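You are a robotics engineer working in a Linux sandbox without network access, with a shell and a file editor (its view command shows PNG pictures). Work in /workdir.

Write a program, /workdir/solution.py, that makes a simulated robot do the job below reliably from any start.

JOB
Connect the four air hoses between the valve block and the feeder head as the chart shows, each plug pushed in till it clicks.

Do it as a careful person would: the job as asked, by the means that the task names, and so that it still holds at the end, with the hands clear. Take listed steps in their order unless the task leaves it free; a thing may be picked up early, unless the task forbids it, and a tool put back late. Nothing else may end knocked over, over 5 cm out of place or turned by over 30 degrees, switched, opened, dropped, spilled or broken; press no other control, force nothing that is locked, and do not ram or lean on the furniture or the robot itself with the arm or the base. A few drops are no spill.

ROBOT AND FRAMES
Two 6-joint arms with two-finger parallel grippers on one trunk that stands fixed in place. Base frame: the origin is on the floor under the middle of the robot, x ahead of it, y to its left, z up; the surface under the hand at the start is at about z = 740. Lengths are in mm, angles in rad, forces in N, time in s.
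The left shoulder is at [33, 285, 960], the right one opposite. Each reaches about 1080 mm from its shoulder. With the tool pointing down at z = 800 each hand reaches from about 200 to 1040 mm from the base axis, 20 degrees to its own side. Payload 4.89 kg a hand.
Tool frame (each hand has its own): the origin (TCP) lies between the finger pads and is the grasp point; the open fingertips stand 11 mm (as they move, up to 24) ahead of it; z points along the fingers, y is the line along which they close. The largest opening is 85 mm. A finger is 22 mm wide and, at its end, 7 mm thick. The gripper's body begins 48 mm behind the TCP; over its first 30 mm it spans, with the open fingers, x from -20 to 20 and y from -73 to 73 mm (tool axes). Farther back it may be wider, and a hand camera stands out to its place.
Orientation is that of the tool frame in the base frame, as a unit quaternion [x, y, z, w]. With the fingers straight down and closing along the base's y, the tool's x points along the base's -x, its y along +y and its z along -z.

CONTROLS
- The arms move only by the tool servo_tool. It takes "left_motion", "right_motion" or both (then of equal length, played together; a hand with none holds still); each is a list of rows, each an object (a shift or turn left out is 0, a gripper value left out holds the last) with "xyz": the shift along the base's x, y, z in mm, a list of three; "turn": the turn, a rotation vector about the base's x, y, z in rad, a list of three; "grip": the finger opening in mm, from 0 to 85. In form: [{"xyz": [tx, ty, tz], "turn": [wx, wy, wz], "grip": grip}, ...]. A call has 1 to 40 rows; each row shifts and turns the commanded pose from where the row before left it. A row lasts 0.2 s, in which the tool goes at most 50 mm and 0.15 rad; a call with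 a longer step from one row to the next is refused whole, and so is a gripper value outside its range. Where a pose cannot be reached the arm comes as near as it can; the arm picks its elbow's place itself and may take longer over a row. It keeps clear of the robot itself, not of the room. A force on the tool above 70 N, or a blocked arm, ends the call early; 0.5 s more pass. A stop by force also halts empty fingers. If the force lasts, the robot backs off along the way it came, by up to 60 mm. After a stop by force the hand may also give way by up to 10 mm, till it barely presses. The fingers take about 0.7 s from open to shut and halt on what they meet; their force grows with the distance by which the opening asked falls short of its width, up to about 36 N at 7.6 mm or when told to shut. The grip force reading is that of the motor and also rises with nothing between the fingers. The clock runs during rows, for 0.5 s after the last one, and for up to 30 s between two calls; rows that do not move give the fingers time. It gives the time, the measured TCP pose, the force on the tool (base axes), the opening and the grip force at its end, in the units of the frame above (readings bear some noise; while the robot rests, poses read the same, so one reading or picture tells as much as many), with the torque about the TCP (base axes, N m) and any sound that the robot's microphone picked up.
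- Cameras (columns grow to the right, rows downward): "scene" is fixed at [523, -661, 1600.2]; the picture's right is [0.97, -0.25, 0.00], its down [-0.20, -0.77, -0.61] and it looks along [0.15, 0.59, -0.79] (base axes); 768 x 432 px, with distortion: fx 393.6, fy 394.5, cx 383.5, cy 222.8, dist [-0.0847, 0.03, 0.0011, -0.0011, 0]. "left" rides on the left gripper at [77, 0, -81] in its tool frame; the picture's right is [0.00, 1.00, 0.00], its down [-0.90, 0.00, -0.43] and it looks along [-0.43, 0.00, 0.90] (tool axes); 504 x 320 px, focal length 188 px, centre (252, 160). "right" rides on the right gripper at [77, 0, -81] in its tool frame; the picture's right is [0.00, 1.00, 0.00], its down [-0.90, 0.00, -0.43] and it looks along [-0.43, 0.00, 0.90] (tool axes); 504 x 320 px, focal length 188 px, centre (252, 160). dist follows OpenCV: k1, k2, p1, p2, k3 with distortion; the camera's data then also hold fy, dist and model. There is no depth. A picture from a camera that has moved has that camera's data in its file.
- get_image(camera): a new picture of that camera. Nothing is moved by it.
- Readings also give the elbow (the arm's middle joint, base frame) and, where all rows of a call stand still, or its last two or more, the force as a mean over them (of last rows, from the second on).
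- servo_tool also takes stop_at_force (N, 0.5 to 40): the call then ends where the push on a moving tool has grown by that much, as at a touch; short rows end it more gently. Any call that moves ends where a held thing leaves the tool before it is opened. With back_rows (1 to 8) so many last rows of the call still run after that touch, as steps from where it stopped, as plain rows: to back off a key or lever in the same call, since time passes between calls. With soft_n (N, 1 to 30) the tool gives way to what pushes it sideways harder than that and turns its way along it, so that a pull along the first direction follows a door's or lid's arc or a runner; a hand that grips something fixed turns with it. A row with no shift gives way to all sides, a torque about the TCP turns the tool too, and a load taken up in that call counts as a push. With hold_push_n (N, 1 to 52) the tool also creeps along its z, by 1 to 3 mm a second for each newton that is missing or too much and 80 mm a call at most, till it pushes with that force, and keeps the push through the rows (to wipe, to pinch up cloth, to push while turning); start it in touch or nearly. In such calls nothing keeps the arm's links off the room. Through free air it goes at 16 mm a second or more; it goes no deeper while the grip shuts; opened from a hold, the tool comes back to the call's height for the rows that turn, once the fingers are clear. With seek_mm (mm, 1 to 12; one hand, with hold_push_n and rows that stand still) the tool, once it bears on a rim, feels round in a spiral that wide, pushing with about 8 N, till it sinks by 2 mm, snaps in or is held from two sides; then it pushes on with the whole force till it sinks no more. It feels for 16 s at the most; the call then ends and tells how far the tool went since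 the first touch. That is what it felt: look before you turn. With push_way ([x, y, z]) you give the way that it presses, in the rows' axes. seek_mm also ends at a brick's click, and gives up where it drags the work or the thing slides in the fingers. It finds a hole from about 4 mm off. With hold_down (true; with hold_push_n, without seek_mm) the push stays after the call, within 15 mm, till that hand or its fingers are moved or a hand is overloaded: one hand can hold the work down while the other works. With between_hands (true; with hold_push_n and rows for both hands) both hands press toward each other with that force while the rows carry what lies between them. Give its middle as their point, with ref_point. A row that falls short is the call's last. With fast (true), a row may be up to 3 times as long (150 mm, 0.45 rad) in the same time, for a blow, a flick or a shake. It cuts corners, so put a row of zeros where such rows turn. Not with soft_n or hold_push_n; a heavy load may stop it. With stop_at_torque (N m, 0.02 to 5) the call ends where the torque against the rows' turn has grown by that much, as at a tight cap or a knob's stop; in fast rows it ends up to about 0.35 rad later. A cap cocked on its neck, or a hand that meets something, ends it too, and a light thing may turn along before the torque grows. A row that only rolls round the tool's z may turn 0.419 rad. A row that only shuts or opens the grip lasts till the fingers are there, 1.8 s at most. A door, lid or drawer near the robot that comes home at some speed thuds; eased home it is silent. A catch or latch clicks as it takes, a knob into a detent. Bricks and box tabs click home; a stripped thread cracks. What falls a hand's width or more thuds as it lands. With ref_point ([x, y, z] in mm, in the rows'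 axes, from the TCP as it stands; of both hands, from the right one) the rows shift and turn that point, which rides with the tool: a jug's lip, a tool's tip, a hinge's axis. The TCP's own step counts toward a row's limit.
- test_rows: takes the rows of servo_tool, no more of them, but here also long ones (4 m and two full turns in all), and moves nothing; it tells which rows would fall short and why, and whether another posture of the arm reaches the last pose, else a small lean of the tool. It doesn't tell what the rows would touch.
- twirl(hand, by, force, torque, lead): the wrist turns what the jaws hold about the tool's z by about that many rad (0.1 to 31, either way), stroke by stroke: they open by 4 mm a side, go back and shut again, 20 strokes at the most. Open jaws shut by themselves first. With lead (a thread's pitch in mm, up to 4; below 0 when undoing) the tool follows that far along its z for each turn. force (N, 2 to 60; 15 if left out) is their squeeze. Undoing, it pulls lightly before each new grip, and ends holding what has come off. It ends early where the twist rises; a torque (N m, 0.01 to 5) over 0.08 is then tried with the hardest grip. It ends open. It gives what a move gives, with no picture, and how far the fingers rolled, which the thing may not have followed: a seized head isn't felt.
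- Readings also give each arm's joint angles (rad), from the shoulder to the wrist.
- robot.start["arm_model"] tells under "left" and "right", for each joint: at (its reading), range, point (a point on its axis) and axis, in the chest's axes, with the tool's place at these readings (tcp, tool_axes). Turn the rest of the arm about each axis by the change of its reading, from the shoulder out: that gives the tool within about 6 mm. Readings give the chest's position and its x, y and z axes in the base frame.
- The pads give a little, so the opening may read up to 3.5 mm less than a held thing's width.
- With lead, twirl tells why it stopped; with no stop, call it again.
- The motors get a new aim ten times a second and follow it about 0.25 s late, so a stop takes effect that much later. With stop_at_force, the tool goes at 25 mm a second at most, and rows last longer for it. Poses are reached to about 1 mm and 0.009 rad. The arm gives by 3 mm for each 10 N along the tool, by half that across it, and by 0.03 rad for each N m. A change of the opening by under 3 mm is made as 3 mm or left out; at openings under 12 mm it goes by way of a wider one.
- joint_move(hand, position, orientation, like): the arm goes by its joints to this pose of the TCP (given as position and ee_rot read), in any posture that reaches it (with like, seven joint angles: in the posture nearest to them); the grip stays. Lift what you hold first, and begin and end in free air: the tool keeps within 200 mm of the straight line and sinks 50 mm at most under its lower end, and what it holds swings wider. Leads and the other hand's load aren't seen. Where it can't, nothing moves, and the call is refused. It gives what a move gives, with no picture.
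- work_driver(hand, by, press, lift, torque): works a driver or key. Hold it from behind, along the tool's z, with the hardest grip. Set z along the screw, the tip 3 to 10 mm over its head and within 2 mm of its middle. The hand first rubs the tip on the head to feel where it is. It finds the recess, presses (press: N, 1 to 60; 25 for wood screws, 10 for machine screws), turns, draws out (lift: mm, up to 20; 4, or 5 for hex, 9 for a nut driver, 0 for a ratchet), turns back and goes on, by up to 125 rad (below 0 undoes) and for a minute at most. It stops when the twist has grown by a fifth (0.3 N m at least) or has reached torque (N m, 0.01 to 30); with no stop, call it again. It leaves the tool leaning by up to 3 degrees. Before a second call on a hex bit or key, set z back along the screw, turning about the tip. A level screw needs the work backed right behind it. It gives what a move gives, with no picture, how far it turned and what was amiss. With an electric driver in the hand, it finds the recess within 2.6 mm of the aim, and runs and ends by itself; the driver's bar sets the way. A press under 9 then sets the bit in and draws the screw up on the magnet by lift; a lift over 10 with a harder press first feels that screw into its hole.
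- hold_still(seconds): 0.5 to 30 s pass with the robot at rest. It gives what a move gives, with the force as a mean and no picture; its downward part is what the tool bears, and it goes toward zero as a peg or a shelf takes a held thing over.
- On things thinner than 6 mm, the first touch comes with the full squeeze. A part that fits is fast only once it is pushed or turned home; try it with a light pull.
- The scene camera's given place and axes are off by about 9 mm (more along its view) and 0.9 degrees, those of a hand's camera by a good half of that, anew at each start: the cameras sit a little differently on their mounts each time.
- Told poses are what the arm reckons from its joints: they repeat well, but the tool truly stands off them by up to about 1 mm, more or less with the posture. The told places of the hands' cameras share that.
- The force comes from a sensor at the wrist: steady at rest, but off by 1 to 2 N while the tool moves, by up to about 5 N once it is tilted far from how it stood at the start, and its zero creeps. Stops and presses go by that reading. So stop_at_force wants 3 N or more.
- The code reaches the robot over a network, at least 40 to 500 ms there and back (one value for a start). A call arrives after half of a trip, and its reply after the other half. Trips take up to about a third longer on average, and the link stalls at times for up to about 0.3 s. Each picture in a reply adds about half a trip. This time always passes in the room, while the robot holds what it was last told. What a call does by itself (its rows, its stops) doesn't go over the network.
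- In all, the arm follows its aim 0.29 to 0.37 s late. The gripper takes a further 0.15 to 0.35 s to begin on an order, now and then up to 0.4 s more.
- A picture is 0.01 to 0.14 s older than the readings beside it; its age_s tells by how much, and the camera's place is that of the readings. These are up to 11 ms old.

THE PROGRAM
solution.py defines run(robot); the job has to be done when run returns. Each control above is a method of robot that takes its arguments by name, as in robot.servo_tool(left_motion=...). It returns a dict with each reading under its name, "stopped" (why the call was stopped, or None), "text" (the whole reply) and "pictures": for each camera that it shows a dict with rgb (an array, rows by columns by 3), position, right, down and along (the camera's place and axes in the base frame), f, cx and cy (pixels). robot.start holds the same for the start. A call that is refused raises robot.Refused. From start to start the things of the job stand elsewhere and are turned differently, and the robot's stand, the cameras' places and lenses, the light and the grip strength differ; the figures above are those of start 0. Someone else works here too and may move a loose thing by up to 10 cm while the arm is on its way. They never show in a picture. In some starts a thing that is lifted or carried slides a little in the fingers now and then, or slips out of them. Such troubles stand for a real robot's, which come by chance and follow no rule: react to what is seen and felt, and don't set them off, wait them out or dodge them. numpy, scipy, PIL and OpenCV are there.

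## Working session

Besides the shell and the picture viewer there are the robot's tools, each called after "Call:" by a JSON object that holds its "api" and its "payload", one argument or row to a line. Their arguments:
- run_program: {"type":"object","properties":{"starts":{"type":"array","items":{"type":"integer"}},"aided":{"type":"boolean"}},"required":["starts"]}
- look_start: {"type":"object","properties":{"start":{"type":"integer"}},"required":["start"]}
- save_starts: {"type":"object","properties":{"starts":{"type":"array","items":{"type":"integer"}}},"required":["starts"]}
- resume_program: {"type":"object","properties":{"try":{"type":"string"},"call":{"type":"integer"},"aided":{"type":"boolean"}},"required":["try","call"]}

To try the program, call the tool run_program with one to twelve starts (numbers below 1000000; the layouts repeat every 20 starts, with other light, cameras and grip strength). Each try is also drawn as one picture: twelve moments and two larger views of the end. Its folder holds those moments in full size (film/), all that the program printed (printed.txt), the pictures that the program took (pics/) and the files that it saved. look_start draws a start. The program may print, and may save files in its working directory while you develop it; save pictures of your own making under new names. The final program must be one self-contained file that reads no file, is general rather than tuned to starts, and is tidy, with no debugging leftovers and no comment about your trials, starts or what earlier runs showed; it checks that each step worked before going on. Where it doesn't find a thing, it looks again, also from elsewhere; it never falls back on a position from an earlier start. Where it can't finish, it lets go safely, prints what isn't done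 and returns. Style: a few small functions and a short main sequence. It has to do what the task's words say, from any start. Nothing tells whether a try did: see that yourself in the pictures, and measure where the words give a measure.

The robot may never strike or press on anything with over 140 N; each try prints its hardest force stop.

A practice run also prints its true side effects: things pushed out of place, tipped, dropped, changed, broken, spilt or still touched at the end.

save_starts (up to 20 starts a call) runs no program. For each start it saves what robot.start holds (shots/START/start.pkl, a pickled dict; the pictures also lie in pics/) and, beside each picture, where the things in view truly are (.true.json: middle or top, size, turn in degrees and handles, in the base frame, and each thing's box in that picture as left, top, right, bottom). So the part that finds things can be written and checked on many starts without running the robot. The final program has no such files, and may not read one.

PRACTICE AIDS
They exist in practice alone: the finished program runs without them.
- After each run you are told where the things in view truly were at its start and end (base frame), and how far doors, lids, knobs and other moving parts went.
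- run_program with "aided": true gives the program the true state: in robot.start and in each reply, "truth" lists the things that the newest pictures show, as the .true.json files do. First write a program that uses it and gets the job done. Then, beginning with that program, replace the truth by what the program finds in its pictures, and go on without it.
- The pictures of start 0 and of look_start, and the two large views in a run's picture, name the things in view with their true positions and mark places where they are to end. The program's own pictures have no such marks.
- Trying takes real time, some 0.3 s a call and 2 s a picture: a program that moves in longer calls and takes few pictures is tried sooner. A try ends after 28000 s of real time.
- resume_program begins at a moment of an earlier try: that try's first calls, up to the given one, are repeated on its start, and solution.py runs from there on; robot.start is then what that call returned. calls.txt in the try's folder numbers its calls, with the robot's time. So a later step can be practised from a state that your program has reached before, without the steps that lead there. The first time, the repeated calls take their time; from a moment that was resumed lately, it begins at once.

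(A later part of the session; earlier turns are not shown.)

```bash
cd /workdir && cat src/e_arm.py src/f_cell.py
```

```text
# ---------------------------------------------------------------- the arms

def clearance(points, blocks):
    """Each point's distance from the nearest part of the blocks."""
    gaps = []
    for pose, low, high in (box for block in blocks for box in block.boxes()):
        outside = np.maximum(low - pose.local(points), pose.local(points) - high)
        gaps.append(length(np.maximum(outside, 0)) + np.minimum(outside.max(-1), 0))
    return np.min(gaps, 0)


def hand_outline(opening):
    """Points on the gripper and its camera, in the tool's frame."""
    back = np.arange(0, 140, 6.0)
    half_x = np.interp(back, [42, 46, 92, 98], [11, 20, 20, 38])
    half_y = np.interp(back, [14, 16, 37, 51, 88, 110], [opening / 2 + 7, opening / 2 + 13, opening / 2 + 13,
                                                         31 + 0.45 * opening, 61 + 0.13 * opening, 60])
    edge = [(u, v) for u, v in product(np.linspace(-1, 1, 7), np.linspace(-1, 1, 9)) if max(abs(u), abs(v)) == 1]
    body = [(u * x, v * y, FINGER - s) for s, x, y in zip(back, half_x, half_y) for u, v in edge]
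    boxes = [grid([64, 100], [-15, 15], [-110, -74]), grid([-57], [-18, 18], [-140, -92])]
    return np.vstack([body] + [box.reshape(-1, 3) for box in boxes])


class Arm:
    def __init__(self, robot, name):
        self.robot, self.name, self.side, self.reading = robot, name, SIDE[name], robot.start
        self.shoulder = np.add(robot.start["chest position"], robot.start["arm_model"][name]["point"][0])
        self.mount, self.cast = np.zeros(7), np.ones(3)
        self.corner = None  # beyond this x and y stand the machines beside the bench
        self.clicks = 0
        self.chance = np.random.default_rng(0)
        self.held = None  # the pose of a plug in the tool's frame
        self.full = 0.0  # the opening with that plug in the fingers

    @property
    def pose(self):
        return Pose(np.array(self.reading[self.name + "_position"]),
                    Rotation.from_quat(self.reading[self.name + "_ee_rot"]).as_matrix())

    @property
    def force(self):
        return np.array(self.reading.get(self.name + "_mean force", self.reading[self.name + "_contact_force"]))

    width = property(lambda self: self.reading[self.name + "_width"])
    holding = property(lambda self: self.held is not None and self.width > 0.6 * self.full)

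    def look(self):
        return View(self, self.robot.get_image(camera=self.name)["pictures"][self.name])

    def forearm(self, pose):
        """The shoulder's turn for a pose of the tool, and the forearm's end as seen from the shoulder."""
        wrist = pose.at([0, 0, -242]) - self.shoulder
        turn = bearing(wrist) + self.side * np.arcsin(min(134 / length(wrist[:2]), 1))
        link = np.cross(pose.frame[:, 2], left_of(turn))
        return turn, wrist + 134 * self.side * left_of(turn) - 100 * link / length(link)

    def stretch(self, pose):
        return length(self.forearm(pose)[1])

    def angles(self, pose):
        """The tool's yaw, roll and lean, with the yaw counted the way that the wrist can turn."""
        yaw, roll, pitch = Rotation.from_matrix(pose.frame * [-1, 1, -1]).as_euler("ZXY")
        turn = self.forearm(pose)[0]
        return np.array([turn + wrap(yaw - turn), roll, -pitch])

    def reaches(self, pose):
        turn, end = self.forearm(pose)
        links = np.linspace(self.shoulder, self.shoulder + end, 20)[:, :2]
        strikes = self.corner is not None and np.any(np.all((links - self.corner) * [1, self.side] > -70, axis=1))
        return length(end) < 795 and abs(self.angles(pose)[0] - turn) < 2.85 and not strikes

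    def within_reach(self, pose):
        """The pose, drawn towards the middle of the robot's front as far as is needed."""
        way = np.array([480, 150 * self.side, pose.point[2]]) - pose.point
        poses = [Pose(pose.point + share * way, pose.frame) for share in np.linspace(0, 1, 30)]
        return next((pose for pose in poses if self.reaches(pose)), poses[-1])

    def servo(self, rows, **options):
        try:
            self.reading = self.robot.servo_tool(**{self.name + "_motion": rows}, **options)
        except self.robot.Refused as refusal:
            raise Setback(f"a move was refused: {refusal}")
        self.clicks += "snap" in str(self.reading.get("heard", ""))
        return self.reading["stopped"]

    def shift(self, vector, rows=1, **options):
        return self.servo([{"xyz": (np.asarray(vector) / rows).tolist()}] * rows, **options)

    def grip(self, opening):
        self.servo([{"grip": opening}])

    def way(self, goal, steps):
        """Poses from the present one straight to a goal, in so many steps."""
        points = np.linspace(self.pose.point, goal.point, steps + 1)
        angles = np.linspace(self.angles(self.pose), self.angles(goal), steps + 1)
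        return [Pose(point, tool_axes(*three)) for point, three in zip(points, angles)]

    def move(self, goal, step=40, grip=None, guard=None):
        """Go straight to a pose of the tool. A guard is the force at which the way counts as barred."""
        for _ in range(2):
            start, turn = self.pose.point, abs(self.angles(goal) - self.angles(self.pose)).sum()
            poses = self.way(goal, int(min(max(length(goal.point - start) / step, turn / 0.13), 39)) + 1)
            rows = [{"xyz": (after.point - before.point).tolist(),
                     "turn": Rotation.from_matrix(after.frame @ before.frame.T).as_rotvec().tolist()}
                    for before, after in zip(poses, poses[1:])]
            rows[0].update({} if grip is None else {"grip": grip})
            stopped = self.servo(rows, **({"stop_at_force": guard} if guard else {}))
            if stopped:
                back = start - self.pose.point
                self.shift(back * min(1, 20 / (length(back) + 1)), rows=2)
                raise Setback(stopped)
            if length(goal.point - self.pose.point) < 2.5:
                return
        if length(goal.point - self.pose.point) > 6:
            raise Setback(f"the {self.name} hand fell short of its goal")

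    def rise(self, height=BENCH + 200, guard=None):
        """Draw back along the fingers, then go up to where nothing stands in the way."""
        if self.pose.point[2] < min(height, BENCH + 130) - 10:
            self.move(self.within_reach(self.pose.shifted(0, 0, -70)), step=20, guard=guard)
        if self.pose.point[2] < height - 10:
            self.move(self.within_reach(self.pose.raised(height - self.pose.point[2])), guard=guard)

    def fly(self, goal, grip=None):
        """Go to a pose over the top of everything on the bench, and round the machines beside it."""
        self.rise()
        *way, over = self.way(goal.raised(max(BENCH + 200 - goal.point[2], 0)), 5)
        for pose in way[1:]:
            if not self.reaches(pose):
                self.move(self.within_reach(pose))
        self.move(over, grip=grip)
        if goal.point[2] < BENCH + 195:
            self.move(goal)

    def park(self):
        home = Pose(np.array([370, 460 * self.side, BENCH + 320]), tool_axes(0))
        if length(self.pose.point - home.point) > 30:
            self.fly(home)

    def carry(self, plug, step=20, guard=6):
        """Move the held plug to a pose."""
        self.move(plug * self.held.inverse(), step, guard=guard)
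        if not self.holding:
            raise Setback("the plug slipped out")


# ---------------------------------------------------------------- getting to know the bench

class Cell:
    """The arms and what is known of the bench."""

    def __init__(self, robot):
        self.arms = [Arm(robot, name) for name in SIDE]
        self.blocks = []
        self.front = self.middle = None  # the bench's front edge, and its middle from left to right
        self.ports = []
        self.last_seen = {}
        self.tried = []  # the tool's poses in earlier grasps
        self.studies = count()

    def other(self, arm):
        return self.arms[arm is self.arms[0]]

    def take(self, arm):
        """Have the other arm out of this one's way."""
        self.other(arm).park()
        return arm

    def neighbour(self, block):
        return self.blocks[block is self.blocks[0]]

    def nearest_arm(self, point):
        return self.take(self.arms[int(point[1] < 0.5 * (self.middle or 0))])

    def room(self, tool, opening):
        """How far the hand stays from the blocks at this pose."""
        return clearance(tool.at(hand_outline(opening)), self.blocks).min()


def facing(point, yaw, lean, back, height):
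    return Pose(point - back * heading(yaw) + height * UP, tool_axes(yaw, 0, lean * DEG))


def find_blocks(cell):
    for x, y in ((480, 100), (420, -100), (560, -40), (400, 180)):
        arm = cell.nearest_arm([x, y])
        arm.fly(Pose(np.array([x, y, BENCH + 240]), tool_axes(0, 0, 32 * DEG)), grip=85)
        rows = port_rows(arm.look())
        if rows[1][0] > 0.13:
            return sorted((block for _, block in rows), key=lambda block: -block.place[1])
    raise Setback("the two blocks are not to be seen")


def bench_edge(view, start, outward):
    """The point at which the pale bench ends, on the way from a start in a direction."""
    spots = Pose(np.array([*start[:2], BENCH]), frame_of(outward)).at(grid(np.arange(0, 400, 4), np.arange(-60, 61, 6), [0])[:, :, 0])
    grey = np.median(view.sample(view.grey, spots), 1)
    return spots[np.argmax(np.cumsum(grey - 0.7 * np.percentile(grey, 90))), 10]


def survey(cell):
    """Find both blocks and the bench's edges, and calibrate the hand cameras on the ports."""
    blocks, views, tops = find_blocks(cell), [], []
    middle = (blocks[0].place[:3] + blocks[1].place[:3]) / 2
    for arm, block in zip(cell.arms, blocks):
        centre, yaw = block.place[:3], block.place[3]
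        cell.take(arm).fly(facing(middle, 0, 35, 150, 150), grip=85)
        views.append(arm.look())
        bench = middle + grid(range(-170, -60, 5), range(-200, 200, 5), [BENCH - PORT_Z])[:, :, 0]
        cast = np.median(views[-1].sample(views[-1].rgb, bench), (0, 1)) * arm.cast / PAINT["bench"]
        arm.cast = cast / cast[1]
        for turn, lean, back, height in ((0, 30, 90, 85), (0.5, 25, 70, 100), (-0.5, 25, 70, 100), (0, 0, 60, 130)):
            arm.move(facing(centre, yaw + turn, lean, back, height))
            views.append(arm.look())
        arm.move(facing(middle + [0, 250 * arm.side, 0], 0, 0, 170, 280))
        tops.append(arm.look())
    blocks = [settle(block, views) for block in blocks]
    seen = Counter((block, spot[1]) for _, block, spot, _ in adjust(blocks, views, (16, 6, 3), cell.arms))
    if min(seen[ring] for ring in product(blocks, Block.ACROSS)) < 2:
        raise Setback("the ports do not show clearly")
    for block, own in zip(blocks, (views[1:4], views[6:9])):
        block.face = np.median([view.sample(view.grey, block.pose.at(Block.FACE)) for view in own], 0)
    cell.front = np.mean([bench_edge(view, view.eye + [130, 0, 0], np.pi)[0] for view in tops])
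    for arm, view in zip(cell.arms, tops):
        arm.corner = np.array([cell.front + 165, bench_edge(view, [cell.front + 130, view.eye[1] + 100 * arm.side], arm.side * np.pi / 2)[1]])
    cell.middle = np.mean([arm.corner[1] for arm in cell.arms])
    # The valve's labels are single digits, the feeder's are words.
    cell.blocks = sorted(blocks, key=lambda block: np.mean(block.face[:, 58:86] > block.face[:, 58:86].mean() * 1.15))
    cell.ports = [Port(name, colour, block, names.index(name)) for colour, pair in CHART.items()
                  for name, block, names in zip(pair, cell.blocks, PORT_NAMES)]


def look_from(arm, poses):
    """Views from near these poses, never quite the same twice."""
    views = []
    for pose in poses:
        pose = arm.within_reach(pose.shifted(*arm.chance.uniform(-12, 12, 2), 0))
        arm.move(pose) if views else arm.fly(pose, grip=85)
        views.append(arm.look())
    return views


def look_down(cell, point, offsets=((10, 50), (10, -50))):
    """Views of the bench from above, at these offsets from a point."""
    arm = cell.nearest_arm(point)
    over = arm.within_reach(Pose(np.array([point[0], point[1] + 50 * arm.side, BENCH + 195]), tool_axes(0)))
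    return look_from(arm, [Pose(over.point + [x, (y - 50) * arm.side, 0], over.frame) for x, y in offsets])


def inspect(cell, block):
    """See where a block stands and which of its ports hold their plugs."""
    for back, height in ((120, 150), (200, 170)):
        poses = [facing(block.place[:3], block.place[3] + turn, 20, back, height) for turn in (0, 0.45, -0.45)]
        views = look_from(cell.nearest_arm(block.place), poses)
        if track(block, views):
            ports = [port for port in cell.ports if port.block is block]
            block.plugged = {port.index for port in ports if shows_plug(views, port)}
            for port in ports:
                port.clicked = port.clicked and port.plugged and seated(views, port)
            return
    raise Setback("a block is not to be seen")


def rests_on_bench(plug, least_score=0.4):
    return plug.score > least_score and abs(plug.point[2] - LYING_Z - 4) < 11 and abs(plug.pitch) < 25 * DEG


def rough_plugs(cell, views, colour):
    return [plug for plug in lying_plugs(views, colour) if clearance(plug.point, cell.blocks) > 0]


def confirmed(views, colour, plugs):
    fitted = [fit_plug(views, colour, plug, np.array([8, 8, 4, 0.3, 0.1])) for plug in plugs[:3]]
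    return [plug for plug in fitted if rests_on_bench(plug)]


def loose_plugs(cell, colour, wanted):
    """Look from place after place till so many plugs of this colour are found."""
    lookouts = [np.array([cell.front + x, cell.middle + y, BENCH])
                for x, y in ((140, 120), (140, -120), (330, 360), (330, -360), (140, 380), (140, -380), (280, 0))]
    hints = cell.last_seen.get(colour, [])
    if hints:
        hint = np.mean(hints, 0)
        lookouts = [hint] + sorted(lookouts, key=lambda point: length(point - hint))
    found = []
    for point in lookouts:
        views = look_down(cell, point)
        for name in CHART:
            plugs = rough_plugs(cell, views, name) if name == colour or name not in cell.last_seen else []
            if plugs:
                cell.last_seen[name] = [plug.point for plug in plugs[:2]]
            for plug in confirmed(views, colour, plugs) if name == colour else ():
                if all(length(plug.point - known.point) > 18 for known in found):
                    found.append(plug)
        if len(found) >= wanted:
            break
    if not found:
        raise Setback(f"no loose {colour} plug is to be seen")
    return found[:wanted]
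```

```bash
cd /workdir && cat src/g_pick.py src/h_insert.py
```

```text
# ---------------------------------------------------------------- picking a plug up

@dataclass
class Study:
    """A loose plug as seen from close by."""
    plug: Pose
    hose: list  # poses along its hose
    others: np.ndarray  # points of all other plugs and hose near it
    views: list


@dataclass
class Grasp:
    arm: Arm
    tool: Pose
    opening: float
    true: bool  # whether it holds the plug well enough to plug it in


def refit(views, colour, plug):
    plug = fit_plug(views, colour, plug, np.array([5, 5, 4, 0.2, 0.1]))
    if not rests_on_bench(plug, 0.27):
        raise Setback("the plug is no longer where it was seen")
    return plug


def study_plug(cell, plug, colour):
    bearings = np.array([60, -60, 180]) * DEG + 0.7 * next(cell.studies)  # each study is made from other places
    views = look_down(cell, plug.at([-15, 0, 0]), [65 * heading(angle)[:2] - [10, 0] for angle in bearings])
    clouds, own = {name: strand(views, name, plug.point)[0] for name in CHART}, strand(views, colour, plug.point)[1]

    def right_way_round(plug):
        hose = sum(length(spot.point - plug.point) < 70 for spot in hose_behind(plug, own))
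        return hose + 2 * np.any(length(clouds["yellow"] - plug.at([22, 0, 0])) < 4)

    plug = refit(views, colour, max(plug, plug * Pose(np.zeros(3), frame_of(np.pi)), key=right_way_round))
    hose = hose_behind(plug, own)
    spine = np.array([plug.at([along, 0, 0]) for along in range(28, -28, -4)] + [spot.point for spot in hose])
    clouds[colour] = beside(views, beside(views, clouds[colour], spine[:14], 11), spine, 10, tolerated=2)
    clouds["yellow"] = beside(views, clouds["yellow"], spine[:5], 7)  # brass counts as yellow
    others = np.vstack(list(clouds.values()))
    return Study(plug, hose, others[clearance(others, cell.blocks) > 0], views)


def hold_for(yaw, roll, lean, opening, point):
    """The tool's pose with the fingers round a point and their lowest corner just over the bench."""
    frame = tool_axes(yaw, roll, lean)
    tips = grid([-11, 11], [-opening / 2 - 7, opening / 2 + 7], [FINGER]).reshape(-1, 3) @ frame.T
    height = BENCH + 1 - tips[:, 2].min()
    return Pose(point + frame[:, 2] * (height - point[2]) / frame[2, 2], frame)


def entry_roll(cell, arm, port):
    """The roll about the port's axis at which the hand best gets there, and the room that it then has."""
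    options = []
    for roll in np.array([0, 8, -8, 16, -16, 24, -24, 32, -32]) * DEG:
        frame = tool_axes(port.pose.yaw, roll, LEAN)
        tools = [Pose(port.pose.at([depth, 0, 0]) - GRIP * frame[:, 2], frame) for depth in (-17, -45, -70)]
        if all(arm.reaches(tool) for tool in tools):
            room = min(clearance(tool.at(hand_outline(24)), [cell.neighbour(port.block)]).min() for tool in tools)
            options.append((min(room, 10) - 3 * abs(roll), room, roll))
    return max(options)[:0:-1] if options else (0.0, -np.inf)


def grasps(cell, study, port):
    """Ways to take the plug or its hose, each with its cost.

    The fingers may come askew, as the plug swings into line when they shut.
    """
    for arm, (behind, spot) in product(cell.arms, enumerate([study.plug] + study.hose)):
        enters = entry_roll(cell, arm, port)[1] > 0
        to_port = arm.stretch(Pose(port.pose.point, tool_axes(0, 0, LEAN)))
        turns, rolls, leans = ((0, 25, -25), (0,), (0,)) if behind else (range(-50, 51, 10), (0, 8, -8, 15, -15, 22, -22), (15, 0, 30))
        for flip, turn, roll, lean in product((0, 180), turns, rolls, leans):
            opening, yaw = (16 if behind else 24) + 0.3 * abs(turn), spot.yaw + (flip + turn) * DEG
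            tool = hold_for(yaw, roll * DEG, lean * DEG, opening, spot.point - (2.5 - abs(turn) / 30) * heading(yaw))
            true = enters and (behind, flip, roll, lean) == (0, 0, 0, 15)
            shallow = max(tool.at([0, 0, FINGER])[2] - BENCH - 4, 0)
            if shallow < 5:
                cost = (turn / 25) ** 2 + 7 * (not true) + shallow + flip / 180 + abs(roll) / 20 + lean / 100
                cost += min(behind, 1) * (2 + 0.5 * behind) + max(arm.stretch(tool), to_port) / 1000
                yield cost, Grasp(arm, tool, opening, true)


def fouled(tool, opening, others):
    """Whether other hose lies between or under the fingers."""
    return np.all(abs(tool.local(others)[:, :2]) < [13, opening / 2 + 8], axis=1).sum() > 20


def way_in(cell, grasp, others):
    """How far off the fingers have to go down to pass the hoses that hang over a grasp."""
    for reach, angle in product((0, 14, 22, 30, 38), np.arange(0, 360, 45) * DEG):
        entry = reach * heading(grasp.tool.yaw + angle)
        tool = Pose(grasp.tool.point + entry, grasp.tool.frame)
        if not fouled(tool, grasp.opening, others[others[:, 2] > BENCH + 18]) and cell.room(tool, grasp.opening) > 3:
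            return entry
    return np.zeros(3)


def plan_grasp(cell, study, port):
    """The best way to take the plug: a true hold if there is room for it, else one to move it with."""
    options = []
    for cost, grasp in grasps(cell, study, port):
        caught = fouled(grasp.tool, grasp.opening, study.others)
        repeats = sum(length(tool.point - grasp.tool.point) < 8 and tool.axis @ grasp.tool.axis > 0.96 for tool in cell.tried)
        cost += 14 * caught + 7 * (caught and grasp.true) + 3 * repeats
        grasp.true &= not caught
        options.append((cost, grasp))
    for _, grasp in sorted(options, key=lambda option: option[0]):
        way = [grasp.tool.shifted(0, 0, -back) for back in (0, 40, 80)]
        if all(grasp.arm.reaches(tool) and cell.room(tool, grasp.opening) > 3 for tool in way):
            cell.tried.append(grasp.tool)
            return grasp
    raise Setback("there is no room for the fingers at the plug")


def touch_down(arm, tool, entry):
    """Lower the hand to a pose till it touches. Gives how much higher than expected that was.

    With an entry it goes down that far off and slides in, pushing a hose that hangs there out of the way.
    """
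    beside_it = Pose(tool.point + entry, tool.frame)
    arm.move(beside_it.shifted(0, 0, -60), guard=8)
    if entry.any():
        arm.move(beside_it.shifted(0, 0, -17), step=10, guard=8)
        arm.move(tool.shifted(0, 0, -17), step=10, guard=10)
    arm.move(tool.shifted(0, 0, -12), step=10, guard=8)
    arm.move(tool.shifted(0, 0, -9))
    arm.shift(14 * tool.frame[:, 2], rows=7, stop_at_force=6 if entry.any() else 4)
    return arm.pose.point[2] + 1 - tool.point[2]


def pick_up(cell, study, port):
    """Take a plug from the bench. Gives the grasp."""
    grasp = plan_grasp(cell, study, port)
    arm = cell.take(grasp.arm)
    arm.fly(grasp.tool.shifted(0, 0, -130).raised(55), grip=grasp.opening)
    arm.move(grasp.tool.shifted(0, 0, -70), guard=8)
    plug = study.plug
    if length(plug.point - grasp.tool.at([0, 0, GRIP])) < 15:
        plug = refit(study.views + [arm.look()], port.colour, plug)
    shift, turn = (plug.point - study.plug.point) * [1, 1, 0], frame_of(plug.yaw - study.plug.yaw)
    tool = Pose(grasp.tool.point + shift, turn @ grasp.tool.frame)
    entry = way_in(cell, grasp, study.others)
    early = touch_down(arm, tool, entry)
    arm.servo([{"xyz": [0, 0, 1]}, {"grip": 0}])
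    if arm.width < 1.5:
        raise Setback("the fingers missed the plug")
    pitch = plug.pitch if abs(plug.pitch) > 4 * DEG else 0.0
    height = LYING_Z + BARREL[1] * abs(np.sin(pitch))
    grasp.true &= abs(early) < 2.6 and abs(plug.point[2] - height) < 3 and pitch < LEAN and 13.5 < arm.width < 15.8
    if grasp.true:
        plug = Pose(np.array([*plug.point[:2], height + early]), frame_of(arm.angles(arm.pose)[0], 0, pitch))
        plug.point -= arm.pose.local(plug.point)[1] * arm.pose.frame[:, 1]
    arm.held, arm.full = arm.pose.inverse() * plug, arm.width
    if entry.any():
        arm.shift(entry + 5 * UP, rows=3)
    return grasp


def free_spot(cell, arm, colour, others):
    """A place near the held plug where it can be taken with a true hold, with no hose across the way there."""
    plug = arm.pose * arm.held
    ways = grid(*2 * [np.arange(-120, 121, 8)], [0]).reshape(-1, 3)
    spots = ways + [*plug.point[:2], LYING_Z]
    cost = np.maximum(length(ways), 60 - length(ways)) + 8 * np.maximum(68 - clearance(spots, cell.blocks), 0)
    cost += 8 * np.maximum(cell.front + 70 - spots[:, 0], 0) + 8 * np.maximum(30 - distance_on_plan(spots, others), 0)
    paths = arm.pose.at([0, 0, GRIP]) + np.linspace(0, 1, 30)[:, None, None] * ways
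    brushed = np.maximum(13 - distance_on_plan(paths, others[others[:, 2] > BENCH + 12]), 0)
    cost += 0.04 * length(ways) * np.mean(brushed ** 2, 0)
    repeats = sum(length(tool.point - arm.pose.point) < 60 for tool in cell.tried[:-1])
    cost += ways @ arm.chance.normal(0, 0.4 * min(repeats, 4), 3)
    for port in cell.ports:
        if port.colour == colour and port.plugged:
            span, side = port.pose.local(spots), np.sign(port.pose.local(plug.point)[1])
            cost += 5 * np.maximum(length(span) - 360, 0) + 0.5 * np.maximum(90 - side * span[:, 1], 0)
    for way in ways[np.argsort(cost)[:200]]:
        tools = [Pose(arm.pose.point + share * way, arm.pose.frame) for share in (0.3, 0.6, 1)]
        if arm.reaches(tools[-1]) and min(cell.room(tool, 15) for tool in tools) > 0:
            return Pose(plug.point + way, plug.frame)
    return plug


def come_clear(arm):
    """Take the empty hand up gently. If a hose has caught on it, work that off."""
    for way in ((0, 0, 0), (-50, 0, 30), (60, 0, 30), (0, 60, 30), (0, -60, 30)):
        with excused():
            arm.move(arm.pose.shifted(*way), guard=5)
            return arm.rise(BENCH + 250, guard=7)
    raise Setback("a hose has caught on the hand")


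def lay_down(cell, arm, colour, others=np.zeros((0, 3))):
    """Put the held plug down at a free place, or where its way there is barred."""
    with excused():
        if arm.pose.point[2] < BENCH + 35:
            arm.carry((arm.pose * arm.held).raised(10))
        arm.carry(free_spot(cell, arm, colour, others), guard=4.5)
    cell.last_seen[colour] = [arm.pose.point]
    if arm.holding:
        arm.shift([0, 0, BENCH + 15 - arm.pose.point[2]], rows=20, stop_at_force=4)
    arm.servo([{"xyz": [0, 0, 2]}, {"grip": max(arm.width + 10, 26)}])
    arm.held = None
    come_clear(arm)


# ---------------------------------------------------------------- plugging in

def above(port):
    """Where a held plug and the block's face are both in the camera's view, with no ring behind the plug."""
    return port.pose.shifted(-42, PORT_PITCH / 2 * (1 if port.index > 1 else -1), 100)


def bring_to(cell, arm, port):
    """Carry the held plug round the front of the blocks to above its port."""
    goal = above(port)
    plug = (arm.pose * arm.held).raised(130)
    arm.carry(plug)
    side = np.sign(plug.point[1] - goal.point[1])
    for block, end in product(sorted(cell.blocks, key=lambda block: -side * block.place[1]), (side, -side)):
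        way = np.linspace(plug.point, goal.point, 30) - 75 * UP
        corner = block.pose.shifted(-70, 130 * end, 95)
        if clearance(way, [block]).min() < 5 and (corner.point[1] - plug.point[1]) * side < 80:
            plug = arm.within_reach(corner * arm.held.inverse()) * arm.held
            arm.carry(plug)
    arm.carry(goal)


def take_aim(arm, port, roll):
    """See how the plug sits in the fingers and where the port is. Gives the pose for the nose at the hole."""
    views = [arm.look()]
    track(port.block, views)
    plug = fit_plug(views, port.colour, arm.pose * arm.held, np.array([4, 0.2, 0.1, 0.01, 0.06]))
    if plug.score < 0.6:
        raise Setback("the plug does not show in the fingers")
    arm.held = arm.pose.inverse() * plug
    rolled = Pose(np.zeros(3), frame_of(0, roll))
    arm.carry(port.pose.shifted(-69, 0, 70))
    arm.carry((port.pose * rolled).shifted(-69, 0, 10))
    if not track(port.block, views + [arm.look()]):
        raise Setback("the port does not show clearly")
    return port.pose * rolled


def push(arm, hole, tip, force, deepest):
    """Push a point of the tool along the hole's axis till a click, the force or the depth, giving way sideways.

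    Gives where the point got to and the force on it there, both in the hole's frame.
    """
    arm.servo([{}, {}, {}])
    rest, clicks, mouth = arm.force, arm.clicks, 0.0
    for _ in range(60):
        offset, load = hole.local(arm.pose.at(tip)), (arm.force - rest) @ hole.frame
        if load[0] < -3:  # after an early touch the depth counts from there
            mouth = min(mouth, offset[0])
        depth = offset[0] - mouth
        if arm.clicks > clicks or offset[0] > deepest or -load[0] > np.interp(depth, [1.5, 4], [9, force]):
            break
        step = np.clip(0.2 * load if depth > 3 or load[0] < -1.5 else -0.7 * offset, -1, 1)
        step[0] = 1.5 if -load[0] < 20 else 2.5
        arm.servo([{"xyz": (hole.frame @ step).tolist()}, {}, {}])
    arm.shift(hole.frame @ [0.35 * load[0], 0, 0])
    return np.array([depth, *offset[1:]]), load


def start_plug(arm, port, hole):
    """Feel for the hole with the held plug, push it in as far as this hold allows, and let go."""
    clicks, nose = arm.clicks, arm.held.at([NOSE[1], 0, 0])
    deepest = min(SEAT + 2, -arm.held.shifted(NOSE[1], 0, 0).local([-11, 0, FINGER])[0] - 1)
    pecks, aim = list(PECKS), hole
    for _ in range(len(PECKS) + 3):
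        arm.carry(aim.shifted(-33, 0, 0), step=10)
        arm.carry(aim.shifted(-31, 0, 0), guard=None)
        offset, load = push(arm, aim, nose, 19, deepest)
        if offset[0] > 5 or not pecks:
            break
        arm.shift(-6 * hole.axis)
        # On the hole's bevel the sideways force points to its middle.
        on_bevel = length(load[1:]) > 0.3 * abs(load[0]) and offset[0] > 0.5
        aim = aim.shifted(0, *(offset + load / length(load[1:]))[1:]) if on_bevel else hole.shifted(0, *pecks.pop(0))
    port.clicked = arm.clicks > clicks
    if not port.clicked and (offset[0] <= 5 or load[0] > -3):
        arm.shift(-(offset[0] + 15) * hole.axis, rows=3)
        raise Setback("the plug does not find the hole")
    port.block.plugged.add(port.index)
    arm.grip(24)
    arm.held = None
    arm.rise(BENCH + 150)


def brace_pose(cell, arm, port):
    """A pose with the shut fingers just behind the block, as near to the port's axis as the arm gets."""
    for aside, roll, lean in product((0, 20, 40), (35, 45), (0, -12)):
        frame = tool_axes(port.pose.yaw, -arm.side * roll * DEG, lean * DEG)
        tip = port.pose.at([98, arm.side * aside, 12])
        tool = Pose(tip - FINGER * frame[:, 2], frame)
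        if arm.reaches(tool) and min(cell.room(tool.raised(height), 0) for height in (0, 30, 60)) > 0 \
                and abs(port.block.pose.local(tip)[1]) < 92:
            return tool


def see_plug_in(cell, arm, port):
    """The pose of the plug that sticks in a port."""
    views = look_from(cell.take(arm), [facing(port.pose.point, port.pose.yaw + turn, 20, 85, 110) for turn in (0.45, -0.45)])
    if not track(port.block, views):
        raise Setback("the port does not show clearly")
    plug = fit_plug(views, port.colour, port.pose.shifted(SEAT - 3 - NOSE[1], 0, 0), np.array([5, 2, 3, 0.1, 0.15]))
    if plug.score < 0.62:
        raise Setback("the plug has come out of its port")
    return plug


def hold_block(cell, arm, port):
    """Set the arm's shut fingers against the back of the port's block. Gives the way back, empty if it failed."""
    brace = brace_pose(cell, arm, port)
    if brace is None:
        return []
    way = [arm.within_reach(brace.raised(130).shifted(0, 0, -60)), brace.raised(70), brace]
    try:
        arm.fly(way[0], grip=0)
        arm.move(way[1], guard=8)
        arm.move(brace, step=10, guard=8)
        arm.shift(-18 * port.pose.axis, rows=9, stop_at_force=5)
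    except Setback as setback:
        print(setback)
        arm.park()
        return []
    return way[::-1]


def press_home(cell, port):
    """Take a started plug by its collar and push on its barrel, with the other hand behind the block."""
    def drawback(arm):
        cramped, alone = entry_roll(cell, arm, port)[1] < 0, brace_pose(cell, cell.other(arm), port) is None
        return cramped, alone, arm.stretch(Pose(port.pose.point, tool_axes(0, 0, LEAN)))

    arm = min(cell.arms, key=drawback)
    plug, roll = see_plug_in(cell, arm, port), entry_roll(cell, arm, port)[0]
    hole = port.pose * Pose(np.zeros(3), frame_of(0, roll))
    depth = port.depth_of(plug)
    frame = tool_axes(hole.yaw, roll, LEAN)
    tool = Pose(hole.at([depth - 54, 0, -2]) - GRIP * frame[:, 2], frame)
    arm.move(tool.shifted(0, 0, -70), grip=24)
    arm.move(tool, step=10, guard=8)
    arm.move(tool)
    arm.grip(0)
    way_back, clicks = hold_block(cell, cell.other(arm), port), arm.clicks
    _, load = push(arm, hole, arm.pose.local(hole.at([depth - 2.5, 0, 0])), 52, SEAT + (9 if way_back else 4))
    port.clicked = arm.clicks > clicks or -load[0] > 50 or depth > SEAT - 2
    arm.grip(24)
    arm.move(tool)
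    for pose in way_back:
        cell.other(arm).move(pose, step=20)
    cell.take(arm).rise(BENCH + 150)
    if not port.clicked:
        raise Setback("the plug has not clicked")


def make_way(cell, port):
    """If the other block stands too close before a port, push it a little aside."""
    if max(entry_roll(cell, arm, port)[1] for arm in cell.arms) > 3:
        return
    block = cell.neighbour(port.block)
    side, arm = np.sign(block.pose.local(port.pose.point)[1]), cell.nearest_arm(block.place)
    frame = tool_axes(block.pose.yaw, -side * 20 * DEG)
    tools = [Pose(block.pose.at([depth, 122 * side, 10]) - FINGER * frame[:, 2], frame) for depth in (40, 25, 12)]
    tool = next((tool for tool in tools if cell.room(tool, 0) > 3), tools[-1])
    arm.fly(tool.shifted(0, 0, -90), grip=0)
    arm.move(tool, guard=8)
    inward = -side * block.pose.frame[:, 1]
    arm.shift(25 * inward, rows=10, stop_at_force=5)
    goal = arm.pose.point + 18 * inward
    for _ in range(10):
        if (goal - arm.pose.point) @ inward > 2:
            arm.shift(4 * inward, rows=2)
    arm.shift(-25 * inward, rows=2)
    inspect(cell, block)
```

```bash
cd /workdir && cat src/i_main.py src/z_dev.py; cat t19.py
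```

```text
# ---------------------------------------------------------------- the job

def choose_hose(cell, colours):
    """A hose that lies before the blocks comes first, as the connected ones will arch over that place."""
    centre = np.mean([block.pose.at([-120, 0, 0]) for block in cell.blocks], 0)
    views = look_down(cell, centre - [50, 0, 0])
    for colour in colours:
        near = [plug for plug in rough_plugs(cell, views, colour) if length(plug.point - centre) < 250]
        if confirmed(views, colour, near):
            cell.last_seen[colour] = [plug.point for plug in near[:2]]
            return colour
    return colours[0]


def choose_end(cell, ends):
    """Which port of a hose comes next, and the plug for it."""
    free = [port for port in ends if not port.plugged]
    plugs = loose_plugs(cell, ends[0].colour, len(free))
    aside = np.mean([plug.point[1] for plug in plugs]) - np.mean([block.place[1] for block in cell.blocks])
    if abs(aside) > 225 or len(plugs) == 1:
        # Inner plug to the near port, so that the other plug stays clear of the hoses before the blocks.
        plug = min(plugs, key=lambda plug: aside * plug.point[1])
        port = max(free, key=lambda port: aside * port.pose.point[1])
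    else:
        # Front plug first; the left one of the pair goes to the left, so that the hose does not cross itself.
        plug, other = sorted(plugs, key=lambda plug: plug.point[0])
        leftward = (plug.point - other.point) @ left_of(bearing(plug.axis + other.axis))
        port = max(free, key=lambda port: leftward * port.pose.point[1])
    cell.last_seen[port.colour] = [(other.point + port.pose.at([-100, 0, 0])) / 2 for other in plugs if other is not plug] or [plug.point]
    return port, plug


def plug_in_next(cell, ends):
    """Bring one more plug of a hose into its port, or to a place where it is easier to take."""
    port, plug = choose_end(cell, ends)
    study = study_plug(cell, plug, port.colour)
    grasp = pick_up(cell, study, port)
    if not grasp.true:
        return lay_down(cell, grasp.arm, port.colour, study.others)
    bring_to(cell, grasp.arm, port)
    hole = take_aim(grasp.arm, port, entry_roll(cell, grasp.arm, port)[0])
    start_plug(grasp.arm, port, hole)


def let_go(cell, colour):
    """Put down what the hands hold and take them up."""
    for arm in 2 * cell.arms:
        with excused():
            if arm.holding:
                lay_down(cell, arm, colour)
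            arm.held = None
            if arm.pose.point[2] < BENCH + 130:
                arm.grip(max(arm.width, 24))
                come_clear(arm)


def connect(cell, colour):
    ends = [port for port in cell.ports if port.colour == colour]
    for _ in range(14):
        started = [port for port in ends if port.plugged and not port.clicked]
        try:
            if started:
                press_home(cell, started[0])
            elif not all(port.clicked for port in ends):
                plug_in_next(cell, ends)
        except Setback as setback:
            print(f"{colour} hose: {setback}")
            let_go(cell, colour)
            for block in cell.blocks:
                inspect(cell, block)


def connect_all(cell):
    """Go once through the hoses that are not yet connected, then look at every port."""
    for port in cell.ports:
        if not port.plugged:
            with excused():
                make_way(cell, port)
    colours = list(dict.fromkeys(port.colour for port in cell.ports if not port.clicked))
    while colours:
        colour = choose_hose(cell, colours) if colours[1:] else colours[0]
        colours.remove(colour)
        connect(cell, colour)
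    for block in cell.blocks:
        inspect(cell, block)


def run(robot):
    cell = Cell(robot)
    for _ in range(4):
        with excused():
            if not cell.ports:
                survey(cell)
            connect_all(cell)
            if all(port.clicked for port in cell.ports):
                break
    for arm in 2 * cell.arms:
        with excused():
            arm.park()
    missing = [f"{colour} hose at {name}" for colour, pair in CHART.items() for name in pair
               if not any(port.clicked and port.name == name for port in cell.ports)]
    print("Not done: " + ", ".join(missing) if missing else "All four hoses are connected.")




# ================= dev logging (not in the final file)
import pickle as _pk, traceback as _tb, functools as _ft
_LOG=[]; _TXT=[]; _ST={'n':0,'t':0,'truth':[],'depth':0}
def _f(x):
    if isinstance(x,Pose): return f"P({x.point[0]:.1f},{x.point[1]:.1f},{x.point[2]:.1f} y{x.yaw/DEG:.1f} p{x.pitch/DEG:.1f} s{x.score:.2f})"
    if isinstance(x,(float,np.floating)): return f"{x:.2f}"
    if isinstance(x,np.ndarray): return str(np.round(x,2).tolist()) if x.size<9 else 'arr'
    if isinstance(x,(list,tuple)): return '['+' '.join(map(_f,x[:4]))+(f' ..{len(x)}' if len(x)>4 else '')+']'
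    if isinstance(x,Port): return f"{x.colour}@{x.name}"
    if isinstance(x,Arm): return x.name
    if isinstance(x,Block): return f"B({x.place[0]:.1f},{x.place[1]:.1f},{x.place[2]:.1f} y{x.place[3]/DEG:.1f})"
    if isinstance(x,Grasp): return f"G({x.arm.name} {np.round(x.arm.angles(x.tool)/DEG).tolist()} o{x.opening} {x.true} w{x.arm.width})"
    if isinstance(x,View): return f"v{x.picture.get('k')}"
    if isinstance(x,(Cell,Study)): return ''
    return str(x)[:60]
def _say(s): _TXT.append(f"{_ST['n']:4d} {_ST['t']:6.1f} "+' '*_ST['depth']+s)
class _Proxy:
    def __init__(s,r): s.r=r; s.start=r.start; s.Refused=r.Refused
    def __getattr__(s,name):
        def call(**k):
            _ST['n']+=1; o=getattr(s.r,name)(**k)
            if 'clock' in o: _ST['t']=o['clock']
            if name=='get_image':
                p=o['pictures'][k['camera']]; p['k']=len(_LOG); _ST['truth']=o.get('truth') or []
                _LOG.append(dict(p,cam=k['camera'],truth=_ST['truth'],tag=str(_ST['n']),last=_ST.get(k['camera'])))
            if name=='servo_tool':
                h='left' if 'left_motion' in k else 'right'; _ST[h]={q:v for q,v in o.items() if q not in('pictures','truth')}
                ex=[x for x in o['text'].split('\n') if not x.startswith(('left','right','chest','clock','hardest','stops so'))]
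                if _ST.get('push'):
                    hole,tip,arm=_ST['push']; arm.reading=o
                    _ST.setdefault('rest',arm.force); q=hole.local(arm.pose.at(tip)); f=(arm.force-_ST['rest'])@hole.frame
                    _ST['line'].append(f"{q[0]:.1f},{q[1]:.1f},{q[2]:.1f}:{-f[0]:.0f},{f[1]:.0f},{f[2]:.0f}{o.get('heard','')}{'STOP' if o['stopped'] else ''}")
                elif ex and not(k.get('stop_at_force',9) in(4,5) and not o.get('heard') and 'as was asked' in str(o['stopped'])): _say(f"  . {h} {o[h+'_position']} F{o[h+'_contact_force']} w{o[h+'_width']} "+' '.join(ex).replace('the force on the tool changed by as much as was asked','GUARD')[:200])
            return o
        return call
def _near(colour,p):
    T=[t for t in _ST['truth'] if t['name']==colour+' plug']
    if not T: return ''
    t=min(T,key=lambda t:length(np.array(t['centre'])-p.point)); y=(t['yaw']+90)*DEG; pi=(t['tilt']-90)*DEG
    c=np.array(t['centre'])-2.5*heading(y,pi)
    return f" err{_f((p.point-c)@p.frame)} dy{wrap(p.yaw-y)/DEG:.1f} truepitch{t['tilt']-90}"
def _trace(name):
    fn=globals()[name]
    def w(*a,**k):
        if name=='push': _ST.update(push=(a[1],a[2],a[0]),line=[]); _ST.pop('rest',None)
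        if name in _OPEN: _say(f"{name} "+' '.join(map(_f,a))+(str(k) if k else ''))
        _ST['depth']+=1
        try: r=fn(*a,**k)
        except Setback as e: _say(f"!! {name}: {e}"); raise
        finally: _ST['depth']-=1; _ST['push']=None
        if name=='push': _say('push '+' | '.join(_ST['line']))
        elif name=='fit_plug': _say(f"fit {_f(a[0])} {_f(r)} moved{_f(a[2].local(r.point))}"+_near(a[1],r))
        elif name=='track': _say(f"track {_f(a[0])} {_f(a[1])} {r} n={len(sightings(a[1],a[0],3))}")
        elif name=='survey': _say('survey '+_f(a[0].blocks)+_f([x.corner for x in a[0].arms])+str([np.round(x.mount,3).tolist()+np.round(x.cast,2).tolist() for x in a[0].arms])); _ST['cal']={x.name:(x.mount.copy(),x.cast.copy()) for x in a[0].arms}; _ST['blocks']=[(b.place.copy(),b.face) for b in a[0].blocks]
        elif name=='inspect': _say(f'inspect {_f(a[1])} {a[1].plugged}')
        elif name=='hold_block': _say(f'hold_block {a[1].name} {len(r)}')
        elif name=='plan_grasp': _say(f'plan {_f(r)} at {_f(a[1].plug.local(r.tool.at([0,0,GRIP])).round())} dyaw {wrap(r.arm.angles(r.tool)[0]-a[1].plug.yaw)/DEG:.0f} hose{len(a[1].hose)}')
        elif r is not None: _say(f"{name} -> {_f(r)}")
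        return r
    globals()[name]=w
_OPEN=['connect','pick_up','lay_down','bring_to','take_aim','start_plug','press_home','let_go']
for _n in _OPEN+['push','fit_plug','track','survey','touch_down','way_in','seated','choose_hose','free_spot','see_plug_in','inspect','plan_grasp','hold_block']:
    if _n in globals(): _trace(_n)
_run=run; _print=print
def print(x): _say('PRINT '+str(x)); _ST['said']=_ST.get('said',0)+1; _ST['lastsaid']=str(x)
def run(robot):
    try: _run(_Proxy(robot))
    except Exception: _say(_tb.format_exc()); _print(_tb.format_exc()[-600:])
    finally:
        _print(_ST.get('said'),_ST.get('lastsaid'))
        open('trace.txt','w').write('\n'.join(_TXT)+'\n'); _pk.dump([dict(l,rgb=cv2.imencode('.jpg',np.asarray(l['rgb'],np.uint8),[cv2.IMWRITE_JPEG_QUALITY,97,cv2.IMWRITE_JPEG_SAMPLING_FACTOR,cv2.IMWRITE_JPEG_SAMPLING_FACTOR_444])[1]) for l in _LOG],open('log.pkl','wb')); _pk.dump({k:_ST.get(k) for k in('cal','blocks')},open('cal.pkl','wb'))
from t11 import *
import glob
def cases(run):
    T=open('runs/'+run+'/trace.txt').read().split('\n'); out=[]; plugged=set(); last=None
    m=re.search(r'\[\[([-\d.]+), ([-\d.]+)\] \[([-\d.]+), ([-\d.]+)\]\]',T[0].replace('], [','] [')) or re.search(r'\[\[([-\d.]+), ([-\d.]+)\] \[([-\d.]+), ([-\d.]+)\]\]','\n'.join(T))
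    corners=np.array(m.groups(),float).reshape(2,2)
    for i,l in enumerate(T):
        q=re.search(r' start_plug \w+ \w+@(\w+)',l)
        if q: plugged.add(q[1]); last=q[1]
        if '!! start_plug' in l: plugged.discard(last)
        m=re.search(r'fit \[v(\d+) v(\d+) v(\d+)\] P\(([-\d.]+),([-\d.]+),[-\d.]+ y([-\d.]+)',l)
        if m and i+2<len(T) and 'pick_up' in T[i+1]:
            c,n=re.search(r'(\w+)@(\w+)',T[i+1]).groups(); out.append(((run,tuple(map(int,m.groups()[:3])),c,tuple(map(float,m.groups()[3:])),n,'True' in T[i+2]),set(plugged),corners))
    return out
def restore(x):
    case,plugged,corners=x; run=case[0]
    if run in dl_c(): pass
    c,vs,st=None,None,None
    import t11
    if run not in t11._c: t11._c.clear(); t11._c[run]=setup(run)
    c=t11._c[run][2]
    for b in c.blocks: b.plugged={p.index for p in c.ports if p.block is b and p.name in plugged}
    for a,k in zip(c.arms,corners): a.corner=k
    c.front=corners[0][0]-165
    c,vs,st=redo(case); return c,vs,st,[p for p in c.ports if p.name==case[4]][0]
def dl_c(): return ()
def hold(g,p):
    a=g.arm; tl=g.tool.raised(11); a.reading=dict(a.reading); a.reading[a.name+'_position']=tl.point; a.reading[a.name+'_ee_rot']=Rotation.from_matrix(tl.frame).as_quat(); a.held=g.tool.inverse()*p; return a
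def picture(c,vs,st,g,spots,label):
    p=st.plug; im=np.full((300,300,3),170,np.uint8); px=lambda q:(int(150-(q[1]-p.point[1])),int(110-(q[0]-p.point[0])))
    for b in c.blocks:
        for pose,lo,hi in b.boxes(): cv2.fillPoly(im,[np.array([px(pose.at([x,y,0])) for x,y in((lo[0],lo[1]),(lo[0],hi[1]),(hi[0],hi[1]),(hi[0],lo[1]))])],(90,90,90))
    for q in st.others: cv2.circle(im,px(q),1,(0,0,0) if q[2]>BENCH+12 else (120,120,120),-1)
    for h in st.hose: cv2.circle(im,px(h.point),2,(0,160,0),-1)
    cv2.line(im,px(p.at([-22,0,0])),px(p.at([27,0,0])),(0,160,0),6); cv2.line(im,px([c.front,-999]),px([c.front,999]),(255,255,255),1)
    for s,col in zip(spots,((255,0,0),(0,0,255),(255,0,255))):
        cv2.arrowedLine(im,px(p.point),px(s.point),col,1); f=g.tool.at([0,0,GRIP]); cv2.arrowedLine(im,px(f),px(f+s.point-p.point),col,2)
    cv2.putText(im,label,(3,14),0,0.5,(255,0,255),1); return im
if __name__=='__main__':
    out=[]
    for d in sorted(glob.glob(f'runs/{sys.argv[1]}_start*')):
        line=''; n=0
        for x in cases(d[5:]):
            if x[0][5] and len(sys.argv)<3: continue
            n+=not x[0][5]
            if n>6: break
            try:
                c,vs,st,port=restore(x); g=plan_grasp(c,st,port); line+=f" {'T' if x[0][5] else 'f'}>"+('T' if g.true else f'f{st.plug.local(g.tool.at([0,0,GRIP]))[0]:.0f}')+('FLIP' if abs(wrap(st.plug.yaw-x[0][3][2]*DEG))>1 else '')
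                if not g.true: out.append((d[5:],x,st.plug,st.hose,st.others,g.arm.name,g.tool))
            except Setback as e: line+=' X'
        print(d[5:],line,flush=True)
    pickle.dump(out,open(f'/tmp/moves{sys.argv[1]}.pkl','wb'))
```

```bash
cd /workdir && cat t11.py | head -60; grep -n "plan G\|make_way\|inspect\|pick_up" runs/020_start310/trace.txt | head -60; cat runs/020_start310/printed.txt
```

```text
from t8 import *
import re
def studies(run):
    out=[];col=None
    T=open('runs/'+run+'/trace.txt').read().split('\n')
    for i,l in enumerate(T):
        m=re.search(r'fit \[v(\d+) v(\d+) v(\d+)\] P\(([-\d.]+),([-\d.]+),[-\d.]+ y([-\d.]+)',l)
        if m and i+2<len(T) and 'pick_up' in T[i+1]:
            c,n=re.search(r'(\w+)@(\w+)',T[i+1]).groups(); out.append((run,tuple(map(int,m.groups()[:3])),c,tuple(map(float,m.groups()[3:])),n,'True' in T[i+2]))
    return out
_c={}
def redo(case):
    run,ks,col,g,n,tr=case
    if run not in _c: _c.clear(); _c[run]=setup(run)
    L,V,c=_c[run]; vs=[V[k] for k in ks]; dl.look_down=lambda *a:vs; c.tried=[]
    return c,vs,study_plug(c,Pose(np.array([*g[:2],LYING_Z]),frame_of(g[2]*DEG)),col)
def draw(cases):
  ims=[]
  for case in cases:
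    c,vs,st=redo(case); p=st.plug; im=np.full((560,300,3),150,np.uint8)
    def dots(q,col,r):
        q=p.local(q); q=q[length(q[:,:2])<58]
        for x,y,z in q:
            cv2.circle(im,(int(150+2.5*x),int(110-2.5*y)),r,col,-1) if abs(y)<42 else 0; cv2.circle(im,(int(150+2.5*x),int(340-2*z)),r,col,-1)
    for name in CHART: dots(strand(vs,name,p.point),PAINT[name],2)
    dots(st.others,(0,0,0),1)
    u,w=vs[0].project(p.point).astype(int); t=np.array(vs[0].picture['rgb'])[max(w-40,0):w+40,max(u-60,0):u+60]; im[360:]=cv2.resize(t,(300,200))
    cv2.putText(im,f'{case[0][9:]} {case[1][0]}',(3,14),0,0.5,(255,0,255),1); ims.append(im)
  mont(ims,5,'v/m.png',1)
if __name__=='__main__':
  draw([[s for s in studies('015_start113') if s[2]=='yellow'][0],studies('015_start113')[1],studies('015_start107')[2],[s for s in studies('015_start112') if s[2]=='green'][1],studies('015_start108')[2]])
3:  49   69.6 inspect B(620.6,113.1,787.3 y0.4) set()
8:  59   81.1  pick_up   red@CARRY
9:  59   81.1   plan G(right [-103.0, 0.0, 15.0] o24.0 True w85.3) at [-3.0, 0.0, 1.0] dyaw 0 hose8
13:  68  104.4  pick_up -> G(right [-103.0, 0.0, 15.0] o24.0 True w14.8)
24: 107  174.8  pick_up   red@1
25: 107  174.8   plan G(left [11.0, 0.0, 15.0] o33.0 True w85.3) at [-1.0, 1.0, 0.0] dyaw -30 hose8
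29: 115  194.1  pick_up -> G(left [11.0, 0.0, 15.0] o33.0 True w14.8)
38: 130  223.2  inspect B(620.2,113.1,787.7 y0.4) set()
40: 137  235.6  inspect B(733.3,-85.5,787.2 y5.4) {1}
43: 148  250.1  pick_up   red@1
44: 148  250.1   plan G(left [59.0, 0.0, 15.0] o24.0 True w85.3) at [-3.0, 0.0, 1.0] dyaw 0 hose8
48: 156  270.0  pick_up -> G(left [59.0, 0.0, 15.0] o24.0 True w14.8)
61: 195  333.1  pick_up   green@4
62: 195  333.1   plan G(right [118.0, 0.0, 15.0] o24.0 True w85.3) at [-3.0, 0.0, 0.0] dyaw 0 hose8
66: 203  354.8  pick_up -> G(right [118.0, 0.0, 15.0] o24.0 True w14.8)
77: 241  419.1  pick_up   green@BLOW
78: 241  419.1   plan G(right [5.0, 0.0, -0.0] o16.0 False w85.3) at [-41.0, -1.0, -2.0] dyaw 3 hose7
81: 248  437.4  pick_up -> G(right [5.0, 0.0, -0.0] o16.0 False w3.5)
86: 265  466.6  pick_up   green@BLOW
87: 265  466.6   plan G(right [1.0, -0.0, 15.0] o24.0 True w85.3) at [-3.0, 0.0, 0.0] dyaw -0 hose7
91: 273  485.1  pick_up -> G(right [1.0, -0.0, 15.0] o24.0 True w14.8)
110: 342  604.0  pick_up   blue@3
111: 342  604.0   plan G(left [-3.0, 0.0, 15.0] o24.0 True w85.3) at [-2.0, -0.0, -0.0] dyaw 0 hose8
115: 350  623.0  pick_up -> G(left [-3.0, 0.0, 15.0] o24.0 True w14.8)
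127: 396  699.3  pick_up   blue@FOOT
128: 396  699.3   plan G(left [30.0, 0.0, 15.0] o24.0 True w85.3) at [-2.0, 0.0, -0.0] dyaw 0 hose7
132: 404  718.1  pick_up -> G(left [30.0, 0.0, 15.0] o24.0 True w14.8)
151: 475  861.4  pick_up   yellow@LIFT
152: 475  861.4   plan G(right [10.0, 0.0, 15.0] o33.0 True w85.3) at [-1.0, -1.0, 0.0] dyaw 30 hose7
156: 483  880.8  pick_up -> G(right [10.0, 0.0, 15.0] o33.0 True w14.8)
181: 591 1041.4  inspect B(620.4,112.9,787.7 y0.4) {0, 2, 3}
183: 598 1051.8  inspect B(734.2,-85.6,787.5 y5.8) {1, 2, 3}
188: 608 1062.0  pick_up   yellow@2
189: 608 1062.0   plan G(left [30.0, 0.0, 15.0] o24.0 True w85.3) at [-2.0, 0.0, -1.0] dyaw 0 hose8
193: 617 1087.6  pick_up -> G(left [30.0, 0.0, 15.0] o24.0 True w14.8)
206: 655 1149.7  pick_up   yellow@LIFT
207: 655 1149.7   plan G(right [-43.0, 0.0, 15.0] o24.0 True w84.7) at [-2.0, -0.0, -1.0] dyaw 0 hose8
211: 663 1168.5  pick_up -> G(right [-43.0, 0.0, 15.0] o24.0 True w14.8)
227: 730 1288.1 inspect B(620.5,113.0,787.7 y0.4) {0, 1, 2, 3}
229: 738 1299.6 inspect B(735.2,-85.0,787.4 y5.1) {0, 1, 2, 3}
3 All four hoses are connected.
```

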